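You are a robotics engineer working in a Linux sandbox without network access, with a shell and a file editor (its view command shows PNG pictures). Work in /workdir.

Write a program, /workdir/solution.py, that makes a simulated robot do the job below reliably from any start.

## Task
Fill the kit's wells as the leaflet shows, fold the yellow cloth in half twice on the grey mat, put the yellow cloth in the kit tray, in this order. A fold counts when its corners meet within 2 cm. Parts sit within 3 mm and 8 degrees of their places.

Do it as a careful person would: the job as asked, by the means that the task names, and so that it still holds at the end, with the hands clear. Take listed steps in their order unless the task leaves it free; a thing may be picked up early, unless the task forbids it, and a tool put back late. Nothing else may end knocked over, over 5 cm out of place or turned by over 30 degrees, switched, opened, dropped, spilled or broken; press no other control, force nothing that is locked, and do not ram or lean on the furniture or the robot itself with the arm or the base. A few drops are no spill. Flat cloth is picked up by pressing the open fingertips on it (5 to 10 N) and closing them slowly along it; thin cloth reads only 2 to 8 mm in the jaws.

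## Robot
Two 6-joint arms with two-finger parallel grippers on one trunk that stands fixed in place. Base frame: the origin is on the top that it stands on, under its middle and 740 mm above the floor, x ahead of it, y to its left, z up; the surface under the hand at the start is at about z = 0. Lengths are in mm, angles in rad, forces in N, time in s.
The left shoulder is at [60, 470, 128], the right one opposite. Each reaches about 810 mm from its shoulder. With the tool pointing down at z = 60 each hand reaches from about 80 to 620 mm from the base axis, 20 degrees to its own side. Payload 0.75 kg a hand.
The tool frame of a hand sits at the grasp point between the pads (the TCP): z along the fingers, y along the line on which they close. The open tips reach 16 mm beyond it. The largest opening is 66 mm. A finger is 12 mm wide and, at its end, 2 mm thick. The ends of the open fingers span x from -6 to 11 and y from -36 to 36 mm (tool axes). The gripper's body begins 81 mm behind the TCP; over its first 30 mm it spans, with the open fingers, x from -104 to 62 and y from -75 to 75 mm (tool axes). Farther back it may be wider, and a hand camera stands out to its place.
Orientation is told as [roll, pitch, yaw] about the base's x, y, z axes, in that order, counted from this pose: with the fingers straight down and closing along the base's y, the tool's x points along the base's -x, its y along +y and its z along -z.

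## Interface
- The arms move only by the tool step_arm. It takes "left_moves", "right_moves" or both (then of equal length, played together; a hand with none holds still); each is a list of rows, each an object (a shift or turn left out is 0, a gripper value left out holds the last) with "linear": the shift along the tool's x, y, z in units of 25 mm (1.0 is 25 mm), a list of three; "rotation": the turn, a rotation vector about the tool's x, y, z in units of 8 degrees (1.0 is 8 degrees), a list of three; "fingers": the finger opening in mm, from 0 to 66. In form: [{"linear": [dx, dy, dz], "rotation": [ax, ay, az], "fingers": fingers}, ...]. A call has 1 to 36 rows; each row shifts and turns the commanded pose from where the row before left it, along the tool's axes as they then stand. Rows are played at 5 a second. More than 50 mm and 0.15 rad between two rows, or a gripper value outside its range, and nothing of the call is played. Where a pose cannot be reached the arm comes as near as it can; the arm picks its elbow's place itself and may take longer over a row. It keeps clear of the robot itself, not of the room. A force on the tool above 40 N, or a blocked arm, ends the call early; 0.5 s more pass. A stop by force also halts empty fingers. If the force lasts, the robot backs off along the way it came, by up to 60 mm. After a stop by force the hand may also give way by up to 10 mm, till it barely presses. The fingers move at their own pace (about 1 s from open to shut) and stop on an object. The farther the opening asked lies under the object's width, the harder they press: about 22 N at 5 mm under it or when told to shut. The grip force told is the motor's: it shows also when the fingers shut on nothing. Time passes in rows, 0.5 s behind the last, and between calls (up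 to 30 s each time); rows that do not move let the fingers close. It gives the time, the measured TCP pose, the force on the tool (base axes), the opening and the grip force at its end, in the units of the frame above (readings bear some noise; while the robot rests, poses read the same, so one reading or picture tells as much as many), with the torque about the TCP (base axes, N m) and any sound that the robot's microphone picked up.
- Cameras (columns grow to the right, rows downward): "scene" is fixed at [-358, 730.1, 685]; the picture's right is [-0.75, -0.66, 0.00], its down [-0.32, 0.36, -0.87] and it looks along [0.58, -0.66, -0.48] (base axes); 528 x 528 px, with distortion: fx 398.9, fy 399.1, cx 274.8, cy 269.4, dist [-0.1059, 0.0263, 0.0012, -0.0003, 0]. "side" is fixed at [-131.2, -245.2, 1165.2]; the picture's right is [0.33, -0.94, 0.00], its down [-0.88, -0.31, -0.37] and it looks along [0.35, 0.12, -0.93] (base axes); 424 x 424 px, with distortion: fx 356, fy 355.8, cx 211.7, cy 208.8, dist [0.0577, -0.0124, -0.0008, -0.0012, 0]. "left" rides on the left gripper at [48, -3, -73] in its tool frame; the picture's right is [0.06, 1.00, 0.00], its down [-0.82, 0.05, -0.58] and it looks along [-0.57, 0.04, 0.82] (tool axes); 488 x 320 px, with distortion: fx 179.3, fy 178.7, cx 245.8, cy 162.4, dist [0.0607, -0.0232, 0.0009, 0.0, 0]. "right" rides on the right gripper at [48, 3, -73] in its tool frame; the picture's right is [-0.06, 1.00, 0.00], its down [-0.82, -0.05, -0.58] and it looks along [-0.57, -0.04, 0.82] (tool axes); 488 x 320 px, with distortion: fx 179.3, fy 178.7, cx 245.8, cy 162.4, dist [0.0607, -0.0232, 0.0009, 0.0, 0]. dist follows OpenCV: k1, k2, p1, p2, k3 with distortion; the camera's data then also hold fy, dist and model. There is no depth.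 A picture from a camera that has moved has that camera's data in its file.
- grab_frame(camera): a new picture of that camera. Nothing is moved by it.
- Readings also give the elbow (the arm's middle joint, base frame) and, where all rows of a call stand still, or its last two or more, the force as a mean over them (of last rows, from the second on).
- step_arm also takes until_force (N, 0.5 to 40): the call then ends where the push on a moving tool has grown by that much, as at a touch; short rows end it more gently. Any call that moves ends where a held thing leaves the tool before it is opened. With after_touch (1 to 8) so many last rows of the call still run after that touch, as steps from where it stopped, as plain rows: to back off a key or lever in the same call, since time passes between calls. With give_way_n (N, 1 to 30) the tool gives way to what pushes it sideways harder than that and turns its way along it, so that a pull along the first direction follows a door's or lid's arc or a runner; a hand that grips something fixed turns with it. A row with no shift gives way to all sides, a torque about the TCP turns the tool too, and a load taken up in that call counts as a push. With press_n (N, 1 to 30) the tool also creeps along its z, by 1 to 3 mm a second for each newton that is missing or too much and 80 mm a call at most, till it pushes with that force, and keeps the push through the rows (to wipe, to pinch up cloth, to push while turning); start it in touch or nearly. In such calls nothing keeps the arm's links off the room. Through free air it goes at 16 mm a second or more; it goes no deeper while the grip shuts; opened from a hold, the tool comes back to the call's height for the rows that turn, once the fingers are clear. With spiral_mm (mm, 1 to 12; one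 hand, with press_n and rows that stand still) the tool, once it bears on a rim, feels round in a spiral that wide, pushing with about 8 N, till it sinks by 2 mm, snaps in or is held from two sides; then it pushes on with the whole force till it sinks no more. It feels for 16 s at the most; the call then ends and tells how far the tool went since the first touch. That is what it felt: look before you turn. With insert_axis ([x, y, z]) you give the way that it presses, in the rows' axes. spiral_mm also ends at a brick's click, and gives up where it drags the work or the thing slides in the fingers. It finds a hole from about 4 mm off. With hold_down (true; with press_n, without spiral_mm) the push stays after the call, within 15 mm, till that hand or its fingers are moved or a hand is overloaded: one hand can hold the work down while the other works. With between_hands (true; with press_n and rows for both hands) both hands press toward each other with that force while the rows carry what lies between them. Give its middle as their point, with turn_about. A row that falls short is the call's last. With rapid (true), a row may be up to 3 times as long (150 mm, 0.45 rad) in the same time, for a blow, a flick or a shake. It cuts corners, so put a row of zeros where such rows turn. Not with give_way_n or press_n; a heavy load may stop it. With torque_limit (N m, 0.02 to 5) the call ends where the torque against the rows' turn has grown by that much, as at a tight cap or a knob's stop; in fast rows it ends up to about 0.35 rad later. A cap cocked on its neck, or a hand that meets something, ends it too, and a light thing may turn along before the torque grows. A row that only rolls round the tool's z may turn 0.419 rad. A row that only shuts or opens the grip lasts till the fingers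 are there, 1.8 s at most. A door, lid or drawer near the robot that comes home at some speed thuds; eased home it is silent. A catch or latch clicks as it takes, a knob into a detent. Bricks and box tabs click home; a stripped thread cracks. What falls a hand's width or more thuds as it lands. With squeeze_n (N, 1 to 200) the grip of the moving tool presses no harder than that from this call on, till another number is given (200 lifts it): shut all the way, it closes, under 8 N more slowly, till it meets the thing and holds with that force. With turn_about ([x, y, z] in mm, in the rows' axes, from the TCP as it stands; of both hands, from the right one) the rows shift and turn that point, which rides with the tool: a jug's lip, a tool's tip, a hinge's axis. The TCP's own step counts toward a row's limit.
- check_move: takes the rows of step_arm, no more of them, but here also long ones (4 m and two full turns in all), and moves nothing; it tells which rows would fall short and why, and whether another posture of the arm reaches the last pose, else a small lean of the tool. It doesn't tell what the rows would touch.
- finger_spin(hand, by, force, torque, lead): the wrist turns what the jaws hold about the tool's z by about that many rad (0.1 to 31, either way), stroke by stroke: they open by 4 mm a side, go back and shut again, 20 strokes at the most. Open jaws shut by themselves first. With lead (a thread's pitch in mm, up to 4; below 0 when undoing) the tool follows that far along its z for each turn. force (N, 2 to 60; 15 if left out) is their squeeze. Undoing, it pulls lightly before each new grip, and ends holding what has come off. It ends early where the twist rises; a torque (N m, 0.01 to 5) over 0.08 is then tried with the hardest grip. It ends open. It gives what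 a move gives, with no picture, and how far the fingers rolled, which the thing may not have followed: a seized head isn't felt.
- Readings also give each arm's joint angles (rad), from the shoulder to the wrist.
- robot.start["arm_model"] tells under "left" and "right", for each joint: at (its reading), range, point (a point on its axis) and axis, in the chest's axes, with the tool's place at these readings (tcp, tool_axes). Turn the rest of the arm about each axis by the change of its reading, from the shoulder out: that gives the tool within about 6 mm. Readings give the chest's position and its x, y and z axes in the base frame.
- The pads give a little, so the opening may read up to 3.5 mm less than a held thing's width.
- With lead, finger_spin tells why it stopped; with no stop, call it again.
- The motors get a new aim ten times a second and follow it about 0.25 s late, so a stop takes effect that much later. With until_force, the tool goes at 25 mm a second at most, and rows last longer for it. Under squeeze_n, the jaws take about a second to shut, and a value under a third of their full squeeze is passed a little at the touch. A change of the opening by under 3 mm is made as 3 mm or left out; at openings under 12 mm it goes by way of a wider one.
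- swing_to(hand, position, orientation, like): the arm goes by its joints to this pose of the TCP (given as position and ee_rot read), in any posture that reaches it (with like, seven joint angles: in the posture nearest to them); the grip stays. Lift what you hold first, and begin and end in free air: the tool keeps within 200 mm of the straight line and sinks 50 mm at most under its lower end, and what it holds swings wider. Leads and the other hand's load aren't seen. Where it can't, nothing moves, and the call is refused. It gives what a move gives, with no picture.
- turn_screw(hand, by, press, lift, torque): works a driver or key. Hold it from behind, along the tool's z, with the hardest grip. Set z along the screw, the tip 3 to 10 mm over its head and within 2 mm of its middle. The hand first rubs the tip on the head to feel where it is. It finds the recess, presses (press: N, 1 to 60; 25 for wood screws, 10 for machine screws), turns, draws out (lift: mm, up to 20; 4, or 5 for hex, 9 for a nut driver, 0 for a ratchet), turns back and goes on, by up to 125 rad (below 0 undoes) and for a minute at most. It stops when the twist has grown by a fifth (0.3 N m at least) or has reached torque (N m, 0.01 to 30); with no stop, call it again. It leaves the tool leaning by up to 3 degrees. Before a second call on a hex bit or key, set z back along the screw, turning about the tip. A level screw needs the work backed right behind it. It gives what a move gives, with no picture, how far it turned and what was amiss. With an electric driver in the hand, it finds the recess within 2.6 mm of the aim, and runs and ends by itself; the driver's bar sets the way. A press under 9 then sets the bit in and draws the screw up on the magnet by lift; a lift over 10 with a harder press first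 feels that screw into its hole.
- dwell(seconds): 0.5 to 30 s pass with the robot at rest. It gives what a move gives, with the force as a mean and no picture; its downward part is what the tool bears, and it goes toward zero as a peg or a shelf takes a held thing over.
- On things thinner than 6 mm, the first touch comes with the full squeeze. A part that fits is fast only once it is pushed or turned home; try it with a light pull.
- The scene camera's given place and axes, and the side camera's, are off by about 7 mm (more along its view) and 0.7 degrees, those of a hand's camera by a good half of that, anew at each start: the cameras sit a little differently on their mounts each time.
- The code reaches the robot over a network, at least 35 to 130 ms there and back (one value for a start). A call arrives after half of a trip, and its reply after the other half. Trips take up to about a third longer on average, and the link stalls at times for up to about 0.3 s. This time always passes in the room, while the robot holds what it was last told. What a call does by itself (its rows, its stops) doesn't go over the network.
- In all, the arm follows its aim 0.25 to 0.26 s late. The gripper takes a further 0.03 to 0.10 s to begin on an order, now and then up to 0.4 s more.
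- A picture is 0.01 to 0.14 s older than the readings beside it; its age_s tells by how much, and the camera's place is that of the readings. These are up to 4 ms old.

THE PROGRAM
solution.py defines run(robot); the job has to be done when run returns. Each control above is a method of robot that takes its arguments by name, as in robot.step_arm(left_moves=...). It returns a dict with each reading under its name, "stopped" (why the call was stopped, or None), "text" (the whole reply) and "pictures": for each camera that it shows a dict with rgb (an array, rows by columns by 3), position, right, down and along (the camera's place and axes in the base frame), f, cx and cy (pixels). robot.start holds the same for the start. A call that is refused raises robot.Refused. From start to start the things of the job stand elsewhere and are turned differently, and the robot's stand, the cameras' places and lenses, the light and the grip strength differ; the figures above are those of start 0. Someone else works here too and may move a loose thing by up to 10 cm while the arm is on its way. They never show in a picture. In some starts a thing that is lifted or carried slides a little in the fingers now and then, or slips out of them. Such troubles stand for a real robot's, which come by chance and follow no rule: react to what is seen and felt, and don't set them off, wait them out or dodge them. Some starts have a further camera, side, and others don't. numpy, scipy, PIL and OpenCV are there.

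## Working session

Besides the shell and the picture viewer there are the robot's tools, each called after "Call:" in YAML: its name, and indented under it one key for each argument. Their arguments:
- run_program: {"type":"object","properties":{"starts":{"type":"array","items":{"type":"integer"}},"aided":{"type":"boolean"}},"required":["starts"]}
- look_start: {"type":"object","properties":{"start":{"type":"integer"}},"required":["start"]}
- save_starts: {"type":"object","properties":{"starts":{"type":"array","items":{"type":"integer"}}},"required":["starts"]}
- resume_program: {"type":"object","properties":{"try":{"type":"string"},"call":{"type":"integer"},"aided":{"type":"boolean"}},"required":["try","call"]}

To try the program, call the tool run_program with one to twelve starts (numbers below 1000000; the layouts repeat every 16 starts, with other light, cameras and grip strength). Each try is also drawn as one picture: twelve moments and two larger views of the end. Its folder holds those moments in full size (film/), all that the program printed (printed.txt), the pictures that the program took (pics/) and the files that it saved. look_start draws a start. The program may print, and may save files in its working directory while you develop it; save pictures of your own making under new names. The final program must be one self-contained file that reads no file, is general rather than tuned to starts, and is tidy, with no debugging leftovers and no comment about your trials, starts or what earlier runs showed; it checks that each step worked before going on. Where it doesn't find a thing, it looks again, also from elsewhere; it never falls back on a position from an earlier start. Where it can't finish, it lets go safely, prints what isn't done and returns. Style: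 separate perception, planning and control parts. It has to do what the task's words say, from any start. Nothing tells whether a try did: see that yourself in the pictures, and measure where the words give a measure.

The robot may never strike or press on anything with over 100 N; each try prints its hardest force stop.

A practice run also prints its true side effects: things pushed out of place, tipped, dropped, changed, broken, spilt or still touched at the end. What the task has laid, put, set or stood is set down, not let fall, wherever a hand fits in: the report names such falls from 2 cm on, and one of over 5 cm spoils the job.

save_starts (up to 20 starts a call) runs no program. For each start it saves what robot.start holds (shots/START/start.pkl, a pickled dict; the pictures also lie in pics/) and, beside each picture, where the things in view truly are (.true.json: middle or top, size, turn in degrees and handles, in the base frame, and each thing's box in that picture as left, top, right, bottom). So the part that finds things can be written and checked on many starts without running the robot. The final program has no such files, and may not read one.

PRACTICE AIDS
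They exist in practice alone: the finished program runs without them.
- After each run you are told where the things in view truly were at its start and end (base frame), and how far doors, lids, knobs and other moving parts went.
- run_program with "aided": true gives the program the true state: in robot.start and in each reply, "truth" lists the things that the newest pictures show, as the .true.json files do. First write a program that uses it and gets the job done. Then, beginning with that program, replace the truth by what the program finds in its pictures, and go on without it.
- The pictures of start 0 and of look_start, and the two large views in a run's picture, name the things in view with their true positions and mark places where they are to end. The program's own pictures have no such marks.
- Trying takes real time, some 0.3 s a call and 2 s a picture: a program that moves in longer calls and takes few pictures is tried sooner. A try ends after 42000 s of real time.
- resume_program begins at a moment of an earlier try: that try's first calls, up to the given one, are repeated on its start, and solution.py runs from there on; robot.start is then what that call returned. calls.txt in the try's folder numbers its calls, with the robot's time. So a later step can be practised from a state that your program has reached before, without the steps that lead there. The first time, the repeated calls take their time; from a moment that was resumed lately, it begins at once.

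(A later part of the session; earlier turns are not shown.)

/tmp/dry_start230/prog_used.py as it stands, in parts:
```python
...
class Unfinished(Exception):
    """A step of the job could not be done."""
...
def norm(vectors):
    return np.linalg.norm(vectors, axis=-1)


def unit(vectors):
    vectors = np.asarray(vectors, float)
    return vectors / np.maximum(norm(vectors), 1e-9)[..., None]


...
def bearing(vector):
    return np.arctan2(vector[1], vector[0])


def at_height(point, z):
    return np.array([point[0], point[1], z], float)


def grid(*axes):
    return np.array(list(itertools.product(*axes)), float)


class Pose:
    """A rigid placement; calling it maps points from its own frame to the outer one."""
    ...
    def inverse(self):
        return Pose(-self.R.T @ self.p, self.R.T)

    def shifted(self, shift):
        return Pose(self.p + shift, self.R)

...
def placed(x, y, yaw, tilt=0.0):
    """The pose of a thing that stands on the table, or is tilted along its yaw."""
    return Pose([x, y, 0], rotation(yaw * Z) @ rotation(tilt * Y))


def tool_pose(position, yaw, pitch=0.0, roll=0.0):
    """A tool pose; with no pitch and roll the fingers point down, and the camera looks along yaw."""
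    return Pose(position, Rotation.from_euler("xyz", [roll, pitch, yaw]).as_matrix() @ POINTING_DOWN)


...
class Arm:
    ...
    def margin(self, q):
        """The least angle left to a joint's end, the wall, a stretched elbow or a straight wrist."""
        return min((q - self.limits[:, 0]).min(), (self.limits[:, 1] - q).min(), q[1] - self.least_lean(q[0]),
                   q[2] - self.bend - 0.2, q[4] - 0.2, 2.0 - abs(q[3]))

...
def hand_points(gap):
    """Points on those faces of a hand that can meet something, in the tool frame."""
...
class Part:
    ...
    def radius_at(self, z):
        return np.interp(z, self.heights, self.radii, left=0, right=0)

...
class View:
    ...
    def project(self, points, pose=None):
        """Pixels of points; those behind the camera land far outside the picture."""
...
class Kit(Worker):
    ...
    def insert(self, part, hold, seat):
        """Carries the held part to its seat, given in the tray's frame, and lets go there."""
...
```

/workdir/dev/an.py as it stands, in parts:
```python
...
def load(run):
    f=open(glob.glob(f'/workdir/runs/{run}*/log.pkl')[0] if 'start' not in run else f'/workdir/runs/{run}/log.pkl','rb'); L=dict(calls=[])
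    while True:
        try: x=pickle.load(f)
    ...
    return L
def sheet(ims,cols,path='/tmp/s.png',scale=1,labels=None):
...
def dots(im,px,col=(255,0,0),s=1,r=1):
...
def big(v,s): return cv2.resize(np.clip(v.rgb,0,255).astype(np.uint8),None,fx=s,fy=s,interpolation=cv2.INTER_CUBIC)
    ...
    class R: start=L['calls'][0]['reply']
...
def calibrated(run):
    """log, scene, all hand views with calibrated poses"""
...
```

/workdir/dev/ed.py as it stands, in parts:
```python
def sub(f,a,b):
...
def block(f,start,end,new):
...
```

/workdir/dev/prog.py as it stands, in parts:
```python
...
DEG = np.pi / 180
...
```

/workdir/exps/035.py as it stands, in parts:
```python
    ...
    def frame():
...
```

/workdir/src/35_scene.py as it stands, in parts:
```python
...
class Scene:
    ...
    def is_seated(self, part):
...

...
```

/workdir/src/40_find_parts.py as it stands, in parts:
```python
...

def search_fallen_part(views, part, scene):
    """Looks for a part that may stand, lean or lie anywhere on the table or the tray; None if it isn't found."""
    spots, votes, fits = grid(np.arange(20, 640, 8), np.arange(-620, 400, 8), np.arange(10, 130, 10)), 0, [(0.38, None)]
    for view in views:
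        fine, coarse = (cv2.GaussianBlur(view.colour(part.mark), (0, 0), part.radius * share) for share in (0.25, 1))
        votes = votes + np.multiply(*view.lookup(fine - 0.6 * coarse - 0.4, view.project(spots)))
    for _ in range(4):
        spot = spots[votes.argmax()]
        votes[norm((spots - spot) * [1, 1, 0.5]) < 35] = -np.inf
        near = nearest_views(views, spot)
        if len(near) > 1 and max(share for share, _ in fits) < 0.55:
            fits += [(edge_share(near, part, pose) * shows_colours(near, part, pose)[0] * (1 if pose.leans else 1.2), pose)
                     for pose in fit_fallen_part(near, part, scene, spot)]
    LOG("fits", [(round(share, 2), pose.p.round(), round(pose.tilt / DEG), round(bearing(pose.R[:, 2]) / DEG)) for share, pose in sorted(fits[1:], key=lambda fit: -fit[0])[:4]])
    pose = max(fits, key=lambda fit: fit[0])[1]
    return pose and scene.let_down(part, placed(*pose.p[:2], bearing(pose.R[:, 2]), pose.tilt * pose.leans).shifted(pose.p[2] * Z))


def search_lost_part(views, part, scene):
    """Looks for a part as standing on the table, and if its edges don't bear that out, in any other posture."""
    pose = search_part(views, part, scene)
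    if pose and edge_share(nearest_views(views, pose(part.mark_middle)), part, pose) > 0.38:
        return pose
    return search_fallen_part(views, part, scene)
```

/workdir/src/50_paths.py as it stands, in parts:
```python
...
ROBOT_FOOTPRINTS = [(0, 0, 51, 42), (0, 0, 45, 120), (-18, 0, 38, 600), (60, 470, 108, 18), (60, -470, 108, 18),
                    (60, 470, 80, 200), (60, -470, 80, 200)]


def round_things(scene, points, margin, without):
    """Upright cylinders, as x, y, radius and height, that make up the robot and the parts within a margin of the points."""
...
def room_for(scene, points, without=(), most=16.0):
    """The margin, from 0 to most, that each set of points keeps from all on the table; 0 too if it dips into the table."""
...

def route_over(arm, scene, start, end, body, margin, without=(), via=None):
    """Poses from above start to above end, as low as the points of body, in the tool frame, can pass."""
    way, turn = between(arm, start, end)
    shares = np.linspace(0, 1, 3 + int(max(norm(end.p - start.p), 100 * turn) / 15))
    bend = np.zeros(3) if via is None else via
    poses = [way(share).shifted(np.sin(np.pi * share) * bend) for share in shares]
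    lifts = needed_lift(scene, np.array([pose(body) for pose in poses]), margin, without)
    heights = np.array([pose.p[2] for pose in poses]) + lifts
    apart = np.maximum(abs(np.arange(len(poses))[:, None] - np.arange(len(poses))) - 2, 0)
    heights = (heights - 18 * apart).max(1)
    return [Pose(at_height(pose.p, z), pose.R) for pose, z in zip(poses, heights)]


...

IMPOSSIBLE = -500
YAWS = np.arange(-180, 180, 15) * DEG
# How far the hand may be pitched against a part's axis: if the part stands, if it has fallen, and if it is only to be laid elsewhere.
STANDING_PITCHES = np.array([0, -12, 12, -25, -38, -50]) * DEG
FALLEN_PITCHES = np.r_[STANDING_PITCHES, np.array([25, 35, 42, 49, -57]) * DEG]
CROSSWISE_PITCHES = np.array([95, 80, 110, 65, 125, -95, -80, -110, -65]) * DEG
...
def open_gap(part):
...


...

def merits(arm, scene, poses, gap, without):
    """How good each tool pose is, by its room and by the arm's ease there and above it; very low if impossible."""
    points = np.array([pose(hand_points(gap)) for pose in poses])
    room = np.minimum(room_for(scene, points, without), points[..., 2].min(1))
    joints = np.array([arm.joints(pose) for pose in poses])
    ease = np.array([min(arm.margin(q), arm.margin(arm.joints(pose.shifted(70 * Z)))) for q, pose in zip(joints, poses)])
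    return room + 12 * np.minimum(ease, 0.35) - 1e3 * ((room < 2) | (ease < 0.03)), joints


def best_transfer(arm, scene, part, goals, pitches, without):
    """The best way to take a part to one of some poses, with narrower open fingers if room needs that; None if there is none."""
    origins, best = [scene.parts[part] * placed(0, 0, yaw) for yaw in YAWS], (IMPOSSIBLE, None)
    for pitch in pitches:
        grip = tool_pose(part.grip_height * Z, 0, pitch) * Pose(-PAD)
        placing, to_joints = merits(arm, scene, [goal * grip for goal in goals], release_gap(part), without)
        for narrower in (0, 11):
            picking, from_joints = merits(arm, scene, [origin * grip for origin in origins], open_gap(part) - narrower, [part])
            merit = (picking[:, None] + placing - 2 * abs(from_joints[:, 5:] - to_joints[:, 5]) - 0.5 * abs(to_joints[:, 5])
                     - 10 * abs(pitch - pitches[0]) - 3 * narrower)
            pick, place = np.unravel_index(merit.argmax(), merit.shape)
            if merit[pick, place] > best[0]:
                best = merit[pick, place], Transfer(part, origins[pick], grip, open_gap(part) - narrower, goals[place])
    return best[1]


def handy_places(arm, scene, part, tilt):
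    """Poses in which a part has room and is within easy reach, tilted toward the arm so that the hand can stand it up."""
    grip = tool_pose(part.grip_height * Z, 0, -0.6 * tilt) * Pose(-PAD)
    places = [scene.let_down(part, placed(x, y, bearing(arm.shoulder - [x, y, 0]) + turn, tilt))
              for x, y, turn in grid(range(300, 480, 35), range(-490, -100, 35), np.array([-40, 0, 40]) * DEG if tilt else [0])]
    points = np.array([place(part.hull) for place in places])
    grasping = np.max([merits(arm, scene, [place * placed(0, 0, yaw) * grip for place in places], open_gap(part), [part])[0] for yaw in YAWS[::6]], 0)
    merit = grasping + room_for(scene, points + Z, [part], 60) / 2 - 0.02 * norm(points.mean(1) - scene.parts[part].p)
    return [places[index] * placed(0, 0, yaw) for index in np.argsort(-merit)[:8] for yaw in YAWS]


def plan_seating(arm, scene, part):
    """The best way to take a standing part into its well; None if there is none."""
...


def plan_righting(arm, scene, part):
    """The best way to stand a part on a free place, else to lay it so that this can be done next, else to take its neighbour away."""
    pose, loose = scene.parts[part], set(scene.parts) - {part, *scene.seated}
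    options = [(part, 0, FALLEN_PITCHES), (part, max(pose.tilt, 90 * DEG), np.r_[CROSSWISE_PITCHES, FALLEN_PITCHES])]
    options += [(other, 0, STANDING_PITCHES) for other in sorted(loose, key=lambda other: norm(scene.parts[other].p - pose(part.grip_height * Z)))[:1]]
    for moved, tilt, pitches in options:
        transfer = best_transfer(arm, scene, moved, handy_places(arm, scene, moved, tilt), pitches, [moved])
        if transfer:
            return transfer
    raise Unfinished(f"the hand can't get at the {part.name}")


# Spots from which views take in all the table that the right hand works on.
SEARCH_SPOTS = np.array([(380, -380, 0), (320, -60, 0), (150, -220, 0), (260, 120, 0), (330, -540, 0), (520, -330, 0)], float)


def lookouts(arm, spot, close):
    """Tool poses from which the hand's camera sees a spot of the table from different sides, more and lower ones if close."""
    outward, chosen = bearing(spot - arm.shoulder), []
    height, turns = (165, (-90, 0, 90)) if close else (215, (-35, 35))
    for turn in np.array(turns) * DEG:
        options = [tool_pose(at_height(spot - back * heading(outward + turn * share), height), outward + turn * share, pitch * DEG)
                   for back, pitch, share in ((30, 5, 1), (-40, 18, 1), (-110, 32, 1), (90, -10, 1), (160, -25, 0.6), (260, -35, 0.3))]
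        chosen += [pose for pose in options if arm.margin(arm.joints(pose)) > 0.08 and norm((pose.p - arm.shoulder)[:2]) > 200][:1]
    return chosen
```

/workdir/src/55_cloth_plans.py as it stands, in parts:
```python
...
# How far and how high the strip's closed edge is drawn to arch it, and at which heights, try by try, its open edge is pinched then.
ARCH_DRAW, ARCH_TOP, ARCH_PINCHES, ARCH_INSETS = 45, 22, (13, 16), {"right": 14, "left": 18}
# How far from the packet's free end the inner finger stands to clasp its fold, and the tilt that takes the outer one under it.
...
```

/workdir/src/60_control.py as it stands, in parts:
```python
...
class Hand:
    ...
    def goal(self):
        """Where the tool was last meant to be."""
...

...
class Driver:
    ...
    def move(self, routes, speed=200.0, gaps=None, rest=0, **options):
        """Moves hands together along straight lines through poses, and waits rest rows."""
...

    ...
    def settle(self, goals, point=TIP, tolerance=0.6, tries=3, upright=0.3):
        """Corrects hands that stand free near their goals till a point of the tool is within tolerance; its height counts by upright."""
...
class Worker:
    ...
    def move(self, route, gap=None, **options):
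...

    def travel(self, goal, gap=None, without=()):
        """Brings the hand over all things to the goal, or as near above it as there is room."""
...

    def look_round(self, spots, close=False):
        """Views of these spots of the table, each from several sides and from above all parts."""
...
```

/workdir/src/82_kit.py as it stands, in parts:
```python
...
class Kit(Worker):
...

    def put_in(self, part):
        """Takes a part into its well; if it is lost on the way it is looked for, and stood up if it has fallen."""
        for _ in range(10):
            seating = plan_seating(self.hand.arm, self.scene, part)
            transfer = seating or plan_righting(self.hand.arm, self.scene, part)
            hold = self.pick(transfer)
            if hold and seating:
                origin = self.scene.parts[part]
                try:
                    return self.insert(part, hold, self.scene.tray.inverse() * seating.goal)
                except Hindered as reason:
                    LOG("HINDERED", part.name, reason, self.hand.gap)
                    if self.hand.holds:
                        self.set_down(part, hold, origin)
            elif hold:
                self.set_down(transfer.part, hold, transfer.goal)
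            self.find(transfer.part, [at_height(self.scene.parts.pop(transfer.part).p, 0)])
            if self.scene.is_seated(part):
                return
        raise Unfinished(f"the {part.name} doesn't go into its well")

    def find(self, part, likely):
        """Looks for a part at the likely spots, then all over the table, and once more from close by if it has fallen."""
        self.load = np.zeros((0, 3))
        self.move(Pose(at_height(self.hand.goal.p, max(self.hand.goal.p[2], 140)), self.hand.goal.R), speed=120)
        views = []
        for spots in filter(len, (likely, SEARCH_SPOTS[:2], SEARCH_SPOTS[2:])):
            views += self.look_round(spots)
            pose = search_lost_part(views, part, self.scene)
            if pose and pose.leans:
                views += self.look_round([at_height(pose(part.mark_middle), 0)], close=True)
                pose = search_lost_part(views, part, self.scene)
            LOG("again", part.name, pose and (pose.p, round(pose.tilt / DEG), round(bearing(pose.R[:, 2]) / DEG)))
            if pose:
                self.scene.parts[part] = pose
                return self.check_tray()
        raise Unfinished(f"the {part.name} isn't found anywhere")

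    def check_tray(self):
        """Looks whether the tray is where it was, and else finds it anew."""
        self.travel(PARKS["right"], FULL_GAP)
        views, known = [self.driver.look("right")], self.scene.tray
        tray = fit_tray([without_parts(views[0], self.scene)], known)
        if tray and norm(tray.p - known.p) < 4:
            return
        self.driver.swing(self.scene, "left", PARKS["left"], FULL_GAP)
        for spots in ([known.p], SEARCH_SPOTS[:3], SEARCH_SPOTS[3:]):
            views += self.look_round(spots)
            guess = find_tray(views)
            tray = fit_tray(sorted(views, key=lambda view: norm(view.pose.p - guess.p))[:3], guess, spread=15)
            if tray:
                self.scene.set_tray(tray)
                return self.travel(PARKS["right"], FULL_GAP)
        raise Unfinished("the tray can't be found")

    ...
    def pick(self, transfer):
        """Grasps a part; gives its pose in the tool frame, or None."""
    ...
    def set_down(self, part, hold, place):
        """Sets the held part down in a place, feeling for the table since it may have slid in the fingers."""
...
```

```bash
cd /workdir; python3 - <<'E'
import sys; sys.path.insert(0,'/workdir/dev')
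from an import *
L=load('059_start232')
ims=[L['calls'][0]['reply']['pictures']['scene']['rgb']]+[L['calls'][i]['reply']['pictures'][L['calls'][i]['kw']['camera']]['rgb'] for i in (83,85,87)]
print(list(L['calls'][84]['reply']['pictures']) if 'pictures' in L['calls'][84]['reply'] else None, L['calls'][84]['reply']['stopped'])
ims+= [p['rgb'] for p in L['calls'][84]['reply'].get('pictures',{}).values()]
sheet(ims,3,scale=1.0)
E
```

```text
[] stopped in row 10 (right hand): the force on the tool passed its limit at 47 N (the readings are from after the stop); the commanded pose is now the measured one
```

View /tmp/s.png

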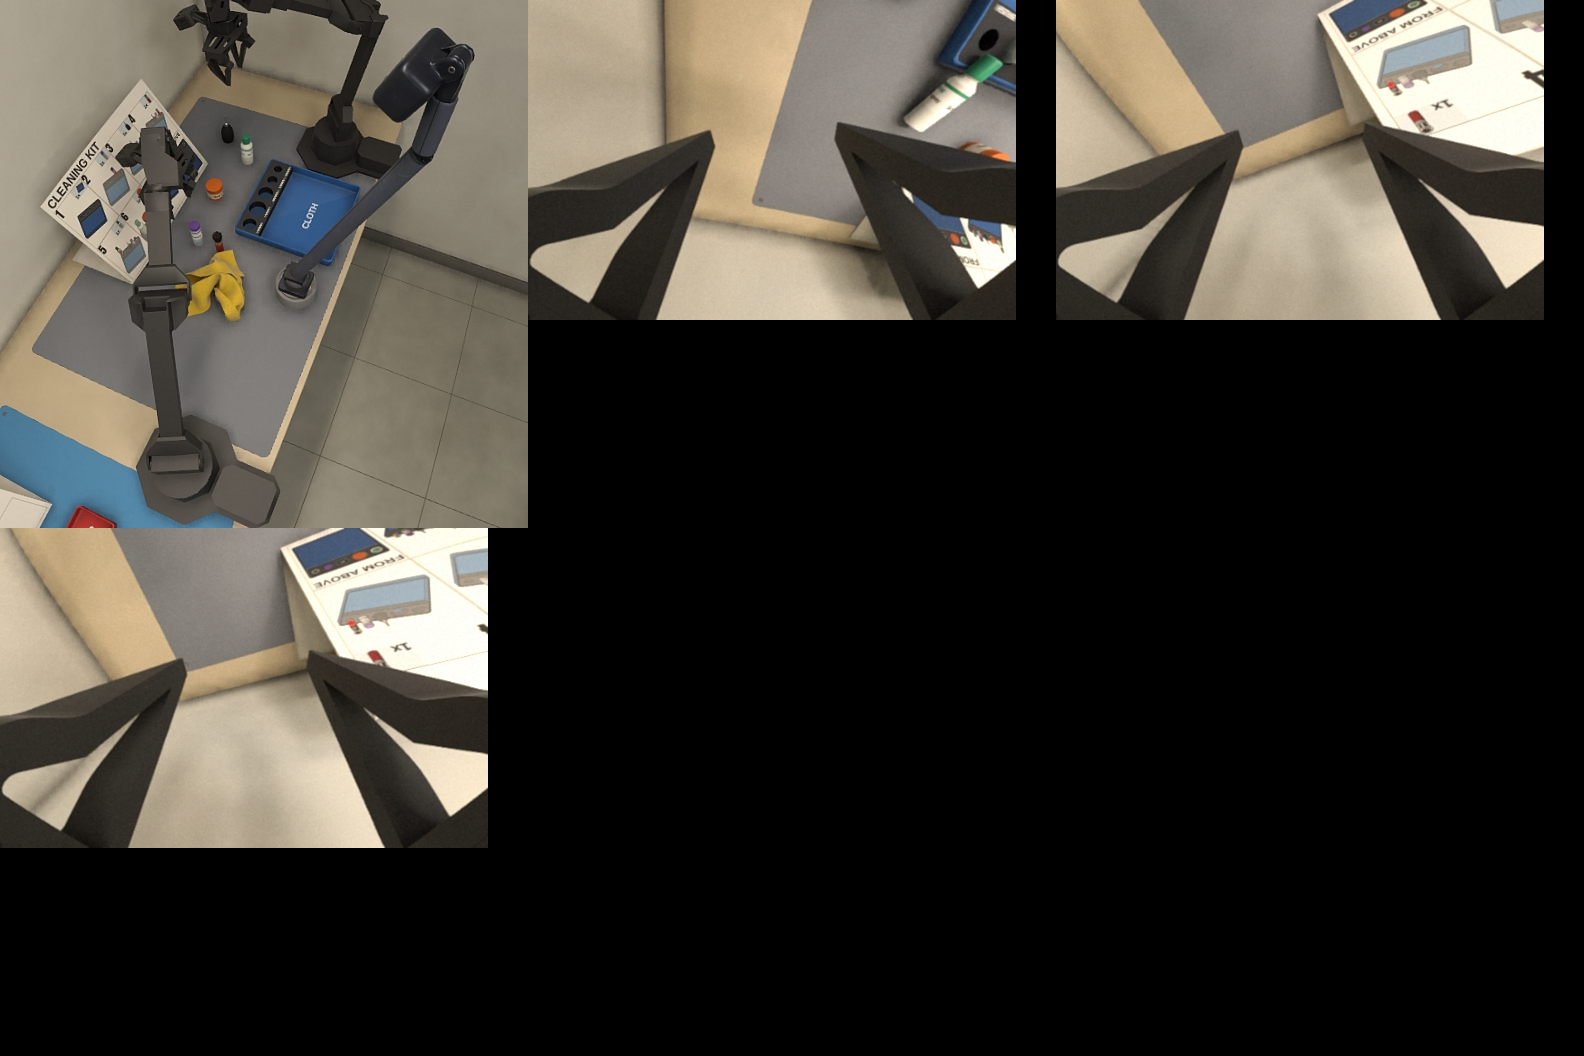

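```bash
cd /workdir; python3 - <<'E'
import sys; sys.path.insert(0,'/workdir/dev')
from an import *
ims=[]
for run,ids in (('059_start232',(83,85)),('059_start230',(146,148))):
    L,sc,views=calibrated(run); print(sc.mat.p,bearing(sc.mat.R[:,0])/DEG)
    for v in views:
        if v.index in ids:
            im=big(v,2)
            for x,col in ((310,(255,0,0)),(345,(0,255,0)),(360,(0,0,255))): dots(im,v.project(sc.mat(grid([x],np.arange(-580,-200,10),[0]))),col,2)
            for y,col in ((-460,(255,0,0)),(-550,(0,255,0)),(-570,(0,0,255))): dots(im,v.project(sc.mat(grid(np.arange(0,360,10),[y],[0]))),col,2)
            ims.append(im)
    del L
sheet(ims,2,scale=0.8)
S=pickle.load(open('/workdir/dev/scenes.pkl','rb'))
print([(k,S[k][1].mat.p[:2].round().tolist(),round(bearing(S[k][1].mat.R[:,0])/DEG,1)) for k in (S if isinstance(S,dict) else range(len(S)))])
E
```

```text
[220.5 -70.3   0. ] 0.07162206417003619
[270.  -69.8   0. ] 0.5100885576153878
[(0, [270.0, -69.0], np.float64(0.4)), (1, [272.0, -71.0], np.float64(-0.2)), (2, [271.0, -73.0], np.float64(-0.8)), (3, [272.0, -74.0], np.float64(-0.2)), (4, [275.0, -71.0], np.float64(0.1)), (5, [273.0, -72.0], np.float64(-0.2)), (6, [270.0, -71.0], np.float64(0.5)), (7, [277.0, -67.0], np.float64(0.2)), (8, [220.0, -70.0], np.float64(0.1)), (9, [267.0, -69.0], np.float64(-0.2)), (10, [274.0, -71.0], np.float64(-0.4)), (11, [273.0, -72.0], np.float64(-0.4)), (13, [277.0, -69.0], np.float64(0.2)), (14, [269.0, -73.0], np.float64(-0.6)), (15, [273.0, -69.0], np.float64(-0.2))]
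```

View /tmp/s.png

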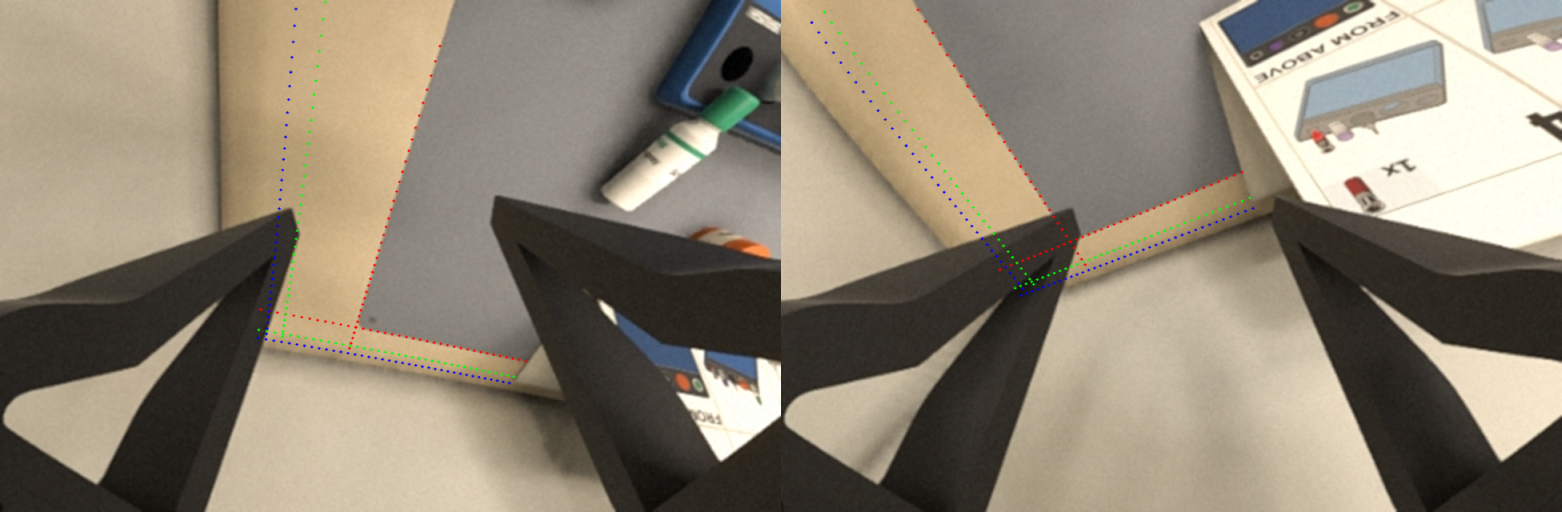

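```bash
cd /workdir; cp -r src old/060_before_src; cat dev/ed.py; grep -n "let_down\|def floor_at\|def is_seated\|def leans" -A9 src/30_views.py src/35_scene.py src/10_geometry.py | sed -n 1,80p; grep -n "lookouts(\|SEARCH_SPOTS" src/*.py
```

```text
def sub(f,a,b):
    f='/workdir/src/'+f if '/' not in f else f
    s=open(f).read(); assert s.count(a)==1,(f,a,s.count(a)); open(f,'w').write(s.replace(a,b))
def block(f,start,end,new):
    f='/workdir/src/'+f if '/' not in f else f
    s=open(f).read(); a=s.index(start); b=s.index(end,a+1) if end else len(s); open(f,'w').write(s[:a]+new+s[b:])
src/35_scene.py:109:    def is_seated(self, part):
src/35_scene.py-110-        miss = (self.tray * part.well).inverse() * self.parts[part]
src/35_scene.py-111-        return norm(miss.p[:2]) < 5 and miss.p[2] < 11 and not miss.leans
src/35_scene.py-112-
src/35_scene.py:113:    def floor_at(self, point):
src/35_scene.py-114-        return TRAY_FLOOR * (abs(self.tray.inverse()(point)[:2]) < TRAY_INSIDE).all()
src/35_scene.py-115-
src/35_scene.py:116:    def let_down(self, part, pose):
src/35_scene.py-117-        """The part's pose moved along z till it rests on the table; in the tray it may lie higher than the floor."""
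src/35_scene.py-118-        lowest, floor = pose(part.hull)[:, 2].min(), self.floor_at(pose(part.mark_middle))
src/35_scene.py-119-        return pose.shifted((floor - lowest) * (lowest < floor or not floor) * Z)
src/35_scene.py-120-
src/35_scene.py-121-
src/35_scene.py-122-def turned_onto_mat(view, mat):
src/35_scene.py-123-    """The view's pose, turned by up to some degrees so that the mat lies where the view shows it."""
src/35_scene.py-124-    turns = grid(*[np.arange(-7, 7.1, 1) * DEG] * 3)
src/35_scene.py-125-    matrices = Rotation.from_rotvec(turns).as_matrix()
--
src/10_geometry.py:104:    def leans(self):
src/10_geometry.py-105-        return self.tilt > 5 * DEG
src/10_geometry.py-106-
src/10_geometry.py-107-
src/10_geometry.py-108-def placed(x, y, yaw, tilt=0.0):
src/10_geometry.py-109-    """The pose of a thing that stands on the table, or is tilted along its yaw."""
src/10_geometry.py-110-    return Pose([x, y, 0], rotation(yaw * Z) @ rotation(tilt * Y))
src/10_geometry.py-111-
src/10_geometry.py-112-
src/10_geometry.py-113-def tool_pose(position, yaw, pitch=0.0, roll=0.0):
src/50_paths.py:258:SEARCH_SPOTS = np.array([(380, -380, 0), (320, -60, 0), (150, -220, 0), (260, 120, 0), (330, -540, 0), (520, -330, 0)], float)
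src/50_paths.py:261:def lookouts(arm, spot, close):
src/55_cloth_plans.py:428:def cloth_lookouts(arm, spot, spread):
src/60_control.py:270:            for pose in lookouts(self.hand.arm, spot, close):
src/82_kit.py:49:        for spots in filter(len, (likely, SEARCH_SPOTS[:2], SEARCH_SPOTS[2:])):
src/82_kit.py:69:        for spots in ([known.p], SEARCH_SPOTS[:3], SEARCH_SPOTS[3:]):
src/84_cloth.py:76:        views, elsewhere, unsure = [], list(SEARCH_SPOTS), 0
src/84_cloth.py:80:            for pose in cloth_lookouts(self.driver.arms[name], spot, {SHEET: 150, STRIP: 90}.get(self.form, 70)):
```

```bash
cd /workdir; cat > /tmp/e.py <<'E'
import sys; sys.path.insert(0,'/workdir/dev')
from ed import *
sub('50_paths.py','''                    (60, 470, 80, 200), (60, -470, 80, 200)]
''','''                    (60, 470, 80, 200), (60, -470, 80, 200)]
# How near the robot lets a hand come to its own arm's axis, and the x of the far wall and the y of the right one in the mat's frame.
FOOT_GUARD, WALLS = 112, (375, -612)
''')
sub('50_paths.py','''def route_over(''','''def room_to_walls(scene, points):
    x, y, _ = np.moveaxis(scene.mat.inverse()(points), -1, 0)
    return np.minimum(WALLS[0] - x, y - WALLS[1])


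def route_over(''')
block('50_paths.py','def merits(','def best_transfer(','''def grip_on(part, pitch):
    """The tool's pose in a part's frame."""
    return tool_pose(part.grip_height * Z, 0, pitch) * Pose(-PAD)


def merits(arm, scene, poses, gap, without):
    """How good each tool pose is, by its room, the arm's ease there and above it, and grasps like it that missed; very low if impossible."""
    points = np.array([pose(hand_points(gap)) for pose in poses])
    room = np.min([room_for(scene, points, without), points[..., 2].min(1), room_to_walls(scene, points).min(1) - 10], 0)
    joints = np.array([arm.joints(pose) for pose in poses])
    ease = np.array([min(arm.margin(q), arm.margin(arm.joints(pose.shifted(70 * Z)))) for q, pose in zip(joints, poses)])
    missed = sum(norm(points - pose(hand_points(gap))).max(1) < 60 for pose in scene.missed)
    barred = (room < 2) | (ease < 0.03) | (norm((points - arm.shoulder)[..., :2]).min(1) < FOOT_GUARD)
    return room + 12 * np.minimum(ease, 0.35) - 15 * missed - 1e3 * barred, joints


''')
sub('50_paths.py','''        grip = tool_pose(part.grip_height * Z, 0, pitch) * Pose(-PAD)
''','''        grip = grip_on(part, pitch)
''')
sub('50_paths.py','''    grip = tool_pose(part.grip_height * Z, 0, -0.6 * tilt) * Pose(-PAD)
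''','''    grip = grip_on(part, -0.6 * tilt)
''')
sub('50_paths.py','range(300, 480, 35), range(-490, -100, 35)','range(300, 480, 35), range(-450, -100, 30)')
block('50_paths.py','def plan_righting(','# Spots from which','''def plan_righting(arm, scene, part):
    """The best way to stand a part on a free place, else to lay it so that this can be done next, else to take a neighbour out of the way."""
    pose, loose = scene.parts[part], set(scene.parts) - {part, *scene.seated}
    options = [(part, 0, FALLEN_PITCHES), (part, max(pose.tilt, 90 * DEG), np.r_[CROSSWISE_PITCHES, FALLEN_PITCHES])]
    grasps = [pose * placed(0, 0, yaw) * grip_on(part, pitch) for yaw, pitch in grid(YAWS, options[1][2])]
    if loose and merits(arm, scene, grasps, open_gap(part) - NARROWING, [part, *loose])[0].max() > IMPOSSIBLE:
        options.append((min(loose, key=lambda other: norm(scene.parts[other].p - pose(part.grip_height * Z))), 0, STANDING_PITCHES))
    transfers = (best_transfer(arm, scene, moved, handy_places(arm, scene, moved, tilt), pitches, [moved]) for moved, tilt, pitches in options)
    return next(filter(None, transfers), None)


def plan_rolling(arm, scene, part):
    """Two tool poses between which the shut fingertips roll a lying part away from what it lies against."""
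    pose, radius = scene.parts[part], part.radius_at(part.grip_height)
    middle, ways = pose(part.grip_height * Z), unit(np.cross(pose.R[:, 2], Z)) * [[1], [-1]]
    way = ways[room_for(scene, middle + 45 * ways[:, None], [*scene.parts], 60).argmax()]
    stances = grid([30 * DEG, 0], YAWS, STANDING_PITCHES[:4], [0, -15 * DEG, 15 * DEG])
    starts = [tool_pose(middle + radius * (np.cos(back) * Z - np.sin(back) * way) - 4 * Z, *turns) * Pose(-TIP) for back, *turns in stances]
    merit = sum(merits(arm, scene, [start.shifted(shift) for start in starts], 0, [part])[0] for shift in (0, 45 * way))
    merit += 40 * stances[:, 0] - 10 * norm(stances[:, 2:])
    if pose.tilt < 60 * DEG or merit.max() < IMPOSSIBLE:
        raise Unfinished(f"the hand can't get at the {part.name}")
    return [starts[merit.argmax()].shifted(shift) for shift in (0, 45 * way)]


''')
sub('50_paths.py','for narrower in (0, 11):','for narrower in (0, NARROWING):')
sub('50_paths.py','''IMPOSSIBLE = -500
''','''IMPOSSIBLE, NARROWING = -500, 11
''')
sub('50_paths.py','(330, -540, 0), (520, -330, 0)]','(330, -540, 0), (480, -380, 0)]')
sub('50_paths.py','def lookouts(arm, spot, close):','def lookouts(arm, scene, spot, close):')
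sub('50_paths.py','''        chosen += [pose for pose in options if arm.margin(arm.joints(pose)) > 0.08 and norm((pose.p - arm.shoulder)[:2]) > 200][:1]
''','''        chosen += [pose for pose in options if arm.margin(arm.joints(pose)) > 0.08 and norm((pose.p - arm.shoulder)[:2]) > 200
                   and room_to_walls(scene, pose(-110 * Z)) > 130][:1]
''')
sub('60_control.py','lookouts(self.hand.arm, spot, close)','lookouts(self.hand.arm, self.scene, spot, close)')
block('82_kit.py','    def put_in(','    def check_tray(','''    def put_in(self, part):
        """Takes a part into its well; if it is lost on the way it is looked for, and stood up if it has fallen."""
        for _ in range(10):
            seating = plan_seating(self.hand.arm, self.scene, part)
            transfer = seating or plan_righting(self.hand.arm, self.scene, part)
            hold = transfer and self.pick(transfer)
            if not transfer:
                self.roll(plan_rolling(self.hand.arm, self.scene, part))
            elif not hold:
                self.scene.missed.append(transfer.origin * transfer.grip)
            elif not seating:
                self.set_down(transfer.part, hold, transfer.goal)
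            elif self.seat(seating, hold):
                return
            moved = transfer.part if transfer else part
            self.find(moved, [at_height(self.scene.parts.pop(moved).p, 0)])
            if self.scene.is_seated(part):
                return
        raise Unfinished(f"the {part.name} doesn't go into its well")

    def seat(self, seating, hold):
        """Inserts the held part, or else puts it back if it is still in the fingers; tells whether it is in its well."""
        part, origin = seating.part, self.scene.parts[seating.part]
        try:
            self.insert(part, hold, self.scene.tray.inverse() * seating.goal)
        except Hindered as reason:
            LOG("HINDERED", part.name, reason, self.hand.gap)
            if self.hand.holds:
                self.set_down(part, hold, origin)
            return False
        return True

    def roll(self, stroke):
        above = stroke[0].shifted(14 * Z)
        LOG("roll", stroke[0](TIP), stroke[1](TIP), stroke[0].R[:, 2] * 100)
        if not (self.travel(above, 0) or self.move(above, speed=50)):
            self.driver.settle({"right": above}, tolerance=1.2, upright=1)
            self.move(stroke, speed=35)

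    def find(self, part, likely):
        """Looks for a part at the likely spots, then all over the table with less asked of its fit, and from close by if it has fallen."""
        self.load = np.zeros((0, 3))
        self.move(Pose(at_height(self.hand.goal.p, max(self.hand.goal.p[2], 140)), self.hand.goal.R), speed=120)
        views = []
        for spots, least in [(likely, 0.38)] * len(likely) + [(SEARCH_SPOTS[:2], 0.33), (SEARCH_SPOTS[2:], 0.28)]:
            views += self.look_round(spots)
            pose = search_lost_part(views, part, self.scene, least)
            if pose and pose.leans:
                views += self.look_round([at_height(pose(part.mark_middle), 0)], close=True)
                pose = search_lost_part(views, part, self.scene, least)
            LOG("again", part.name, pose and (pose.p, round(pose.tilt / DEG), round(bearing(pose.R[:, 2]) / DEG)))
            if pose:
                self.scene.parts[part] = pose
                return self.check_tray()
        raise Unfinished(f"the {part.name} isn't found anywhere")

''')
sub('40_find_parts.py','''def search_fallen_part(views, part, scene):
    """Looks for a part that may stand, lean or lie anywhere on the table or the tray; None if it isn't found."""
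    spots, votes, fits = grid(np.arange(20, 640, 8), np.arange(-620, 400, 8), np.arange(10, 130, 10)), 0, [(0.38, None)]
''','''def search_fallen_part(views, part, scene, least):
    """Looks for a part that may stand, lean or lie anywhere on the table or the tray; None if no fit reaches the least share."""
    spots, votes, fits = grid(np.arange(20, 640, 8), np.arange(-660, 260, 8), np.arange(10, 130, 10)), 0, [(least, None)]
    spots = spots[np.all([norm(spots[:, :2] - [x, y]) > radius + 15 for x, y, radius, _ in ROBOT_FOOTPRINTS], 0)]
''')
sub('40_find_parts.py','def search_lost_part(views, part, scene):','def search_lost_part(views, part, scene, least):')
sub('40_find_parts.py','return search_fallen_part(views, part, scene)','return search_fallen_part(views, part, scene, least)')
sub('55_cloth_plans.py','45, 22, (13, 16),','45, 22, (17, 15, 19),')
E
python3 /tmp/e.py; sed -n 92,112p src/35_scene.py
```

```text
@dataclass
class Scene:
    """What is known of the things on the table."""
    tray: Pose = None
    mat: Pose = None
    leaflet: Pose = None
    parts: dict = field(default_factory=dict)
    seated: list = field(default_factory=list)

    def set_tray(self, tray):
        """Gives the tray a new pose; the parts in its wells go with it."""
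        for part in self.seated:
            self.parts[part] = tray * self.tray.inverse() * self.parts[part]
        self.tray = tray

    def is_seated(self, part):
        miss = (self.tray * part.well).inverse() * self.parts[part]
        return norm(miss.p[:2]) < 5 and miss.p[2] < 11 and not miss.leans
```

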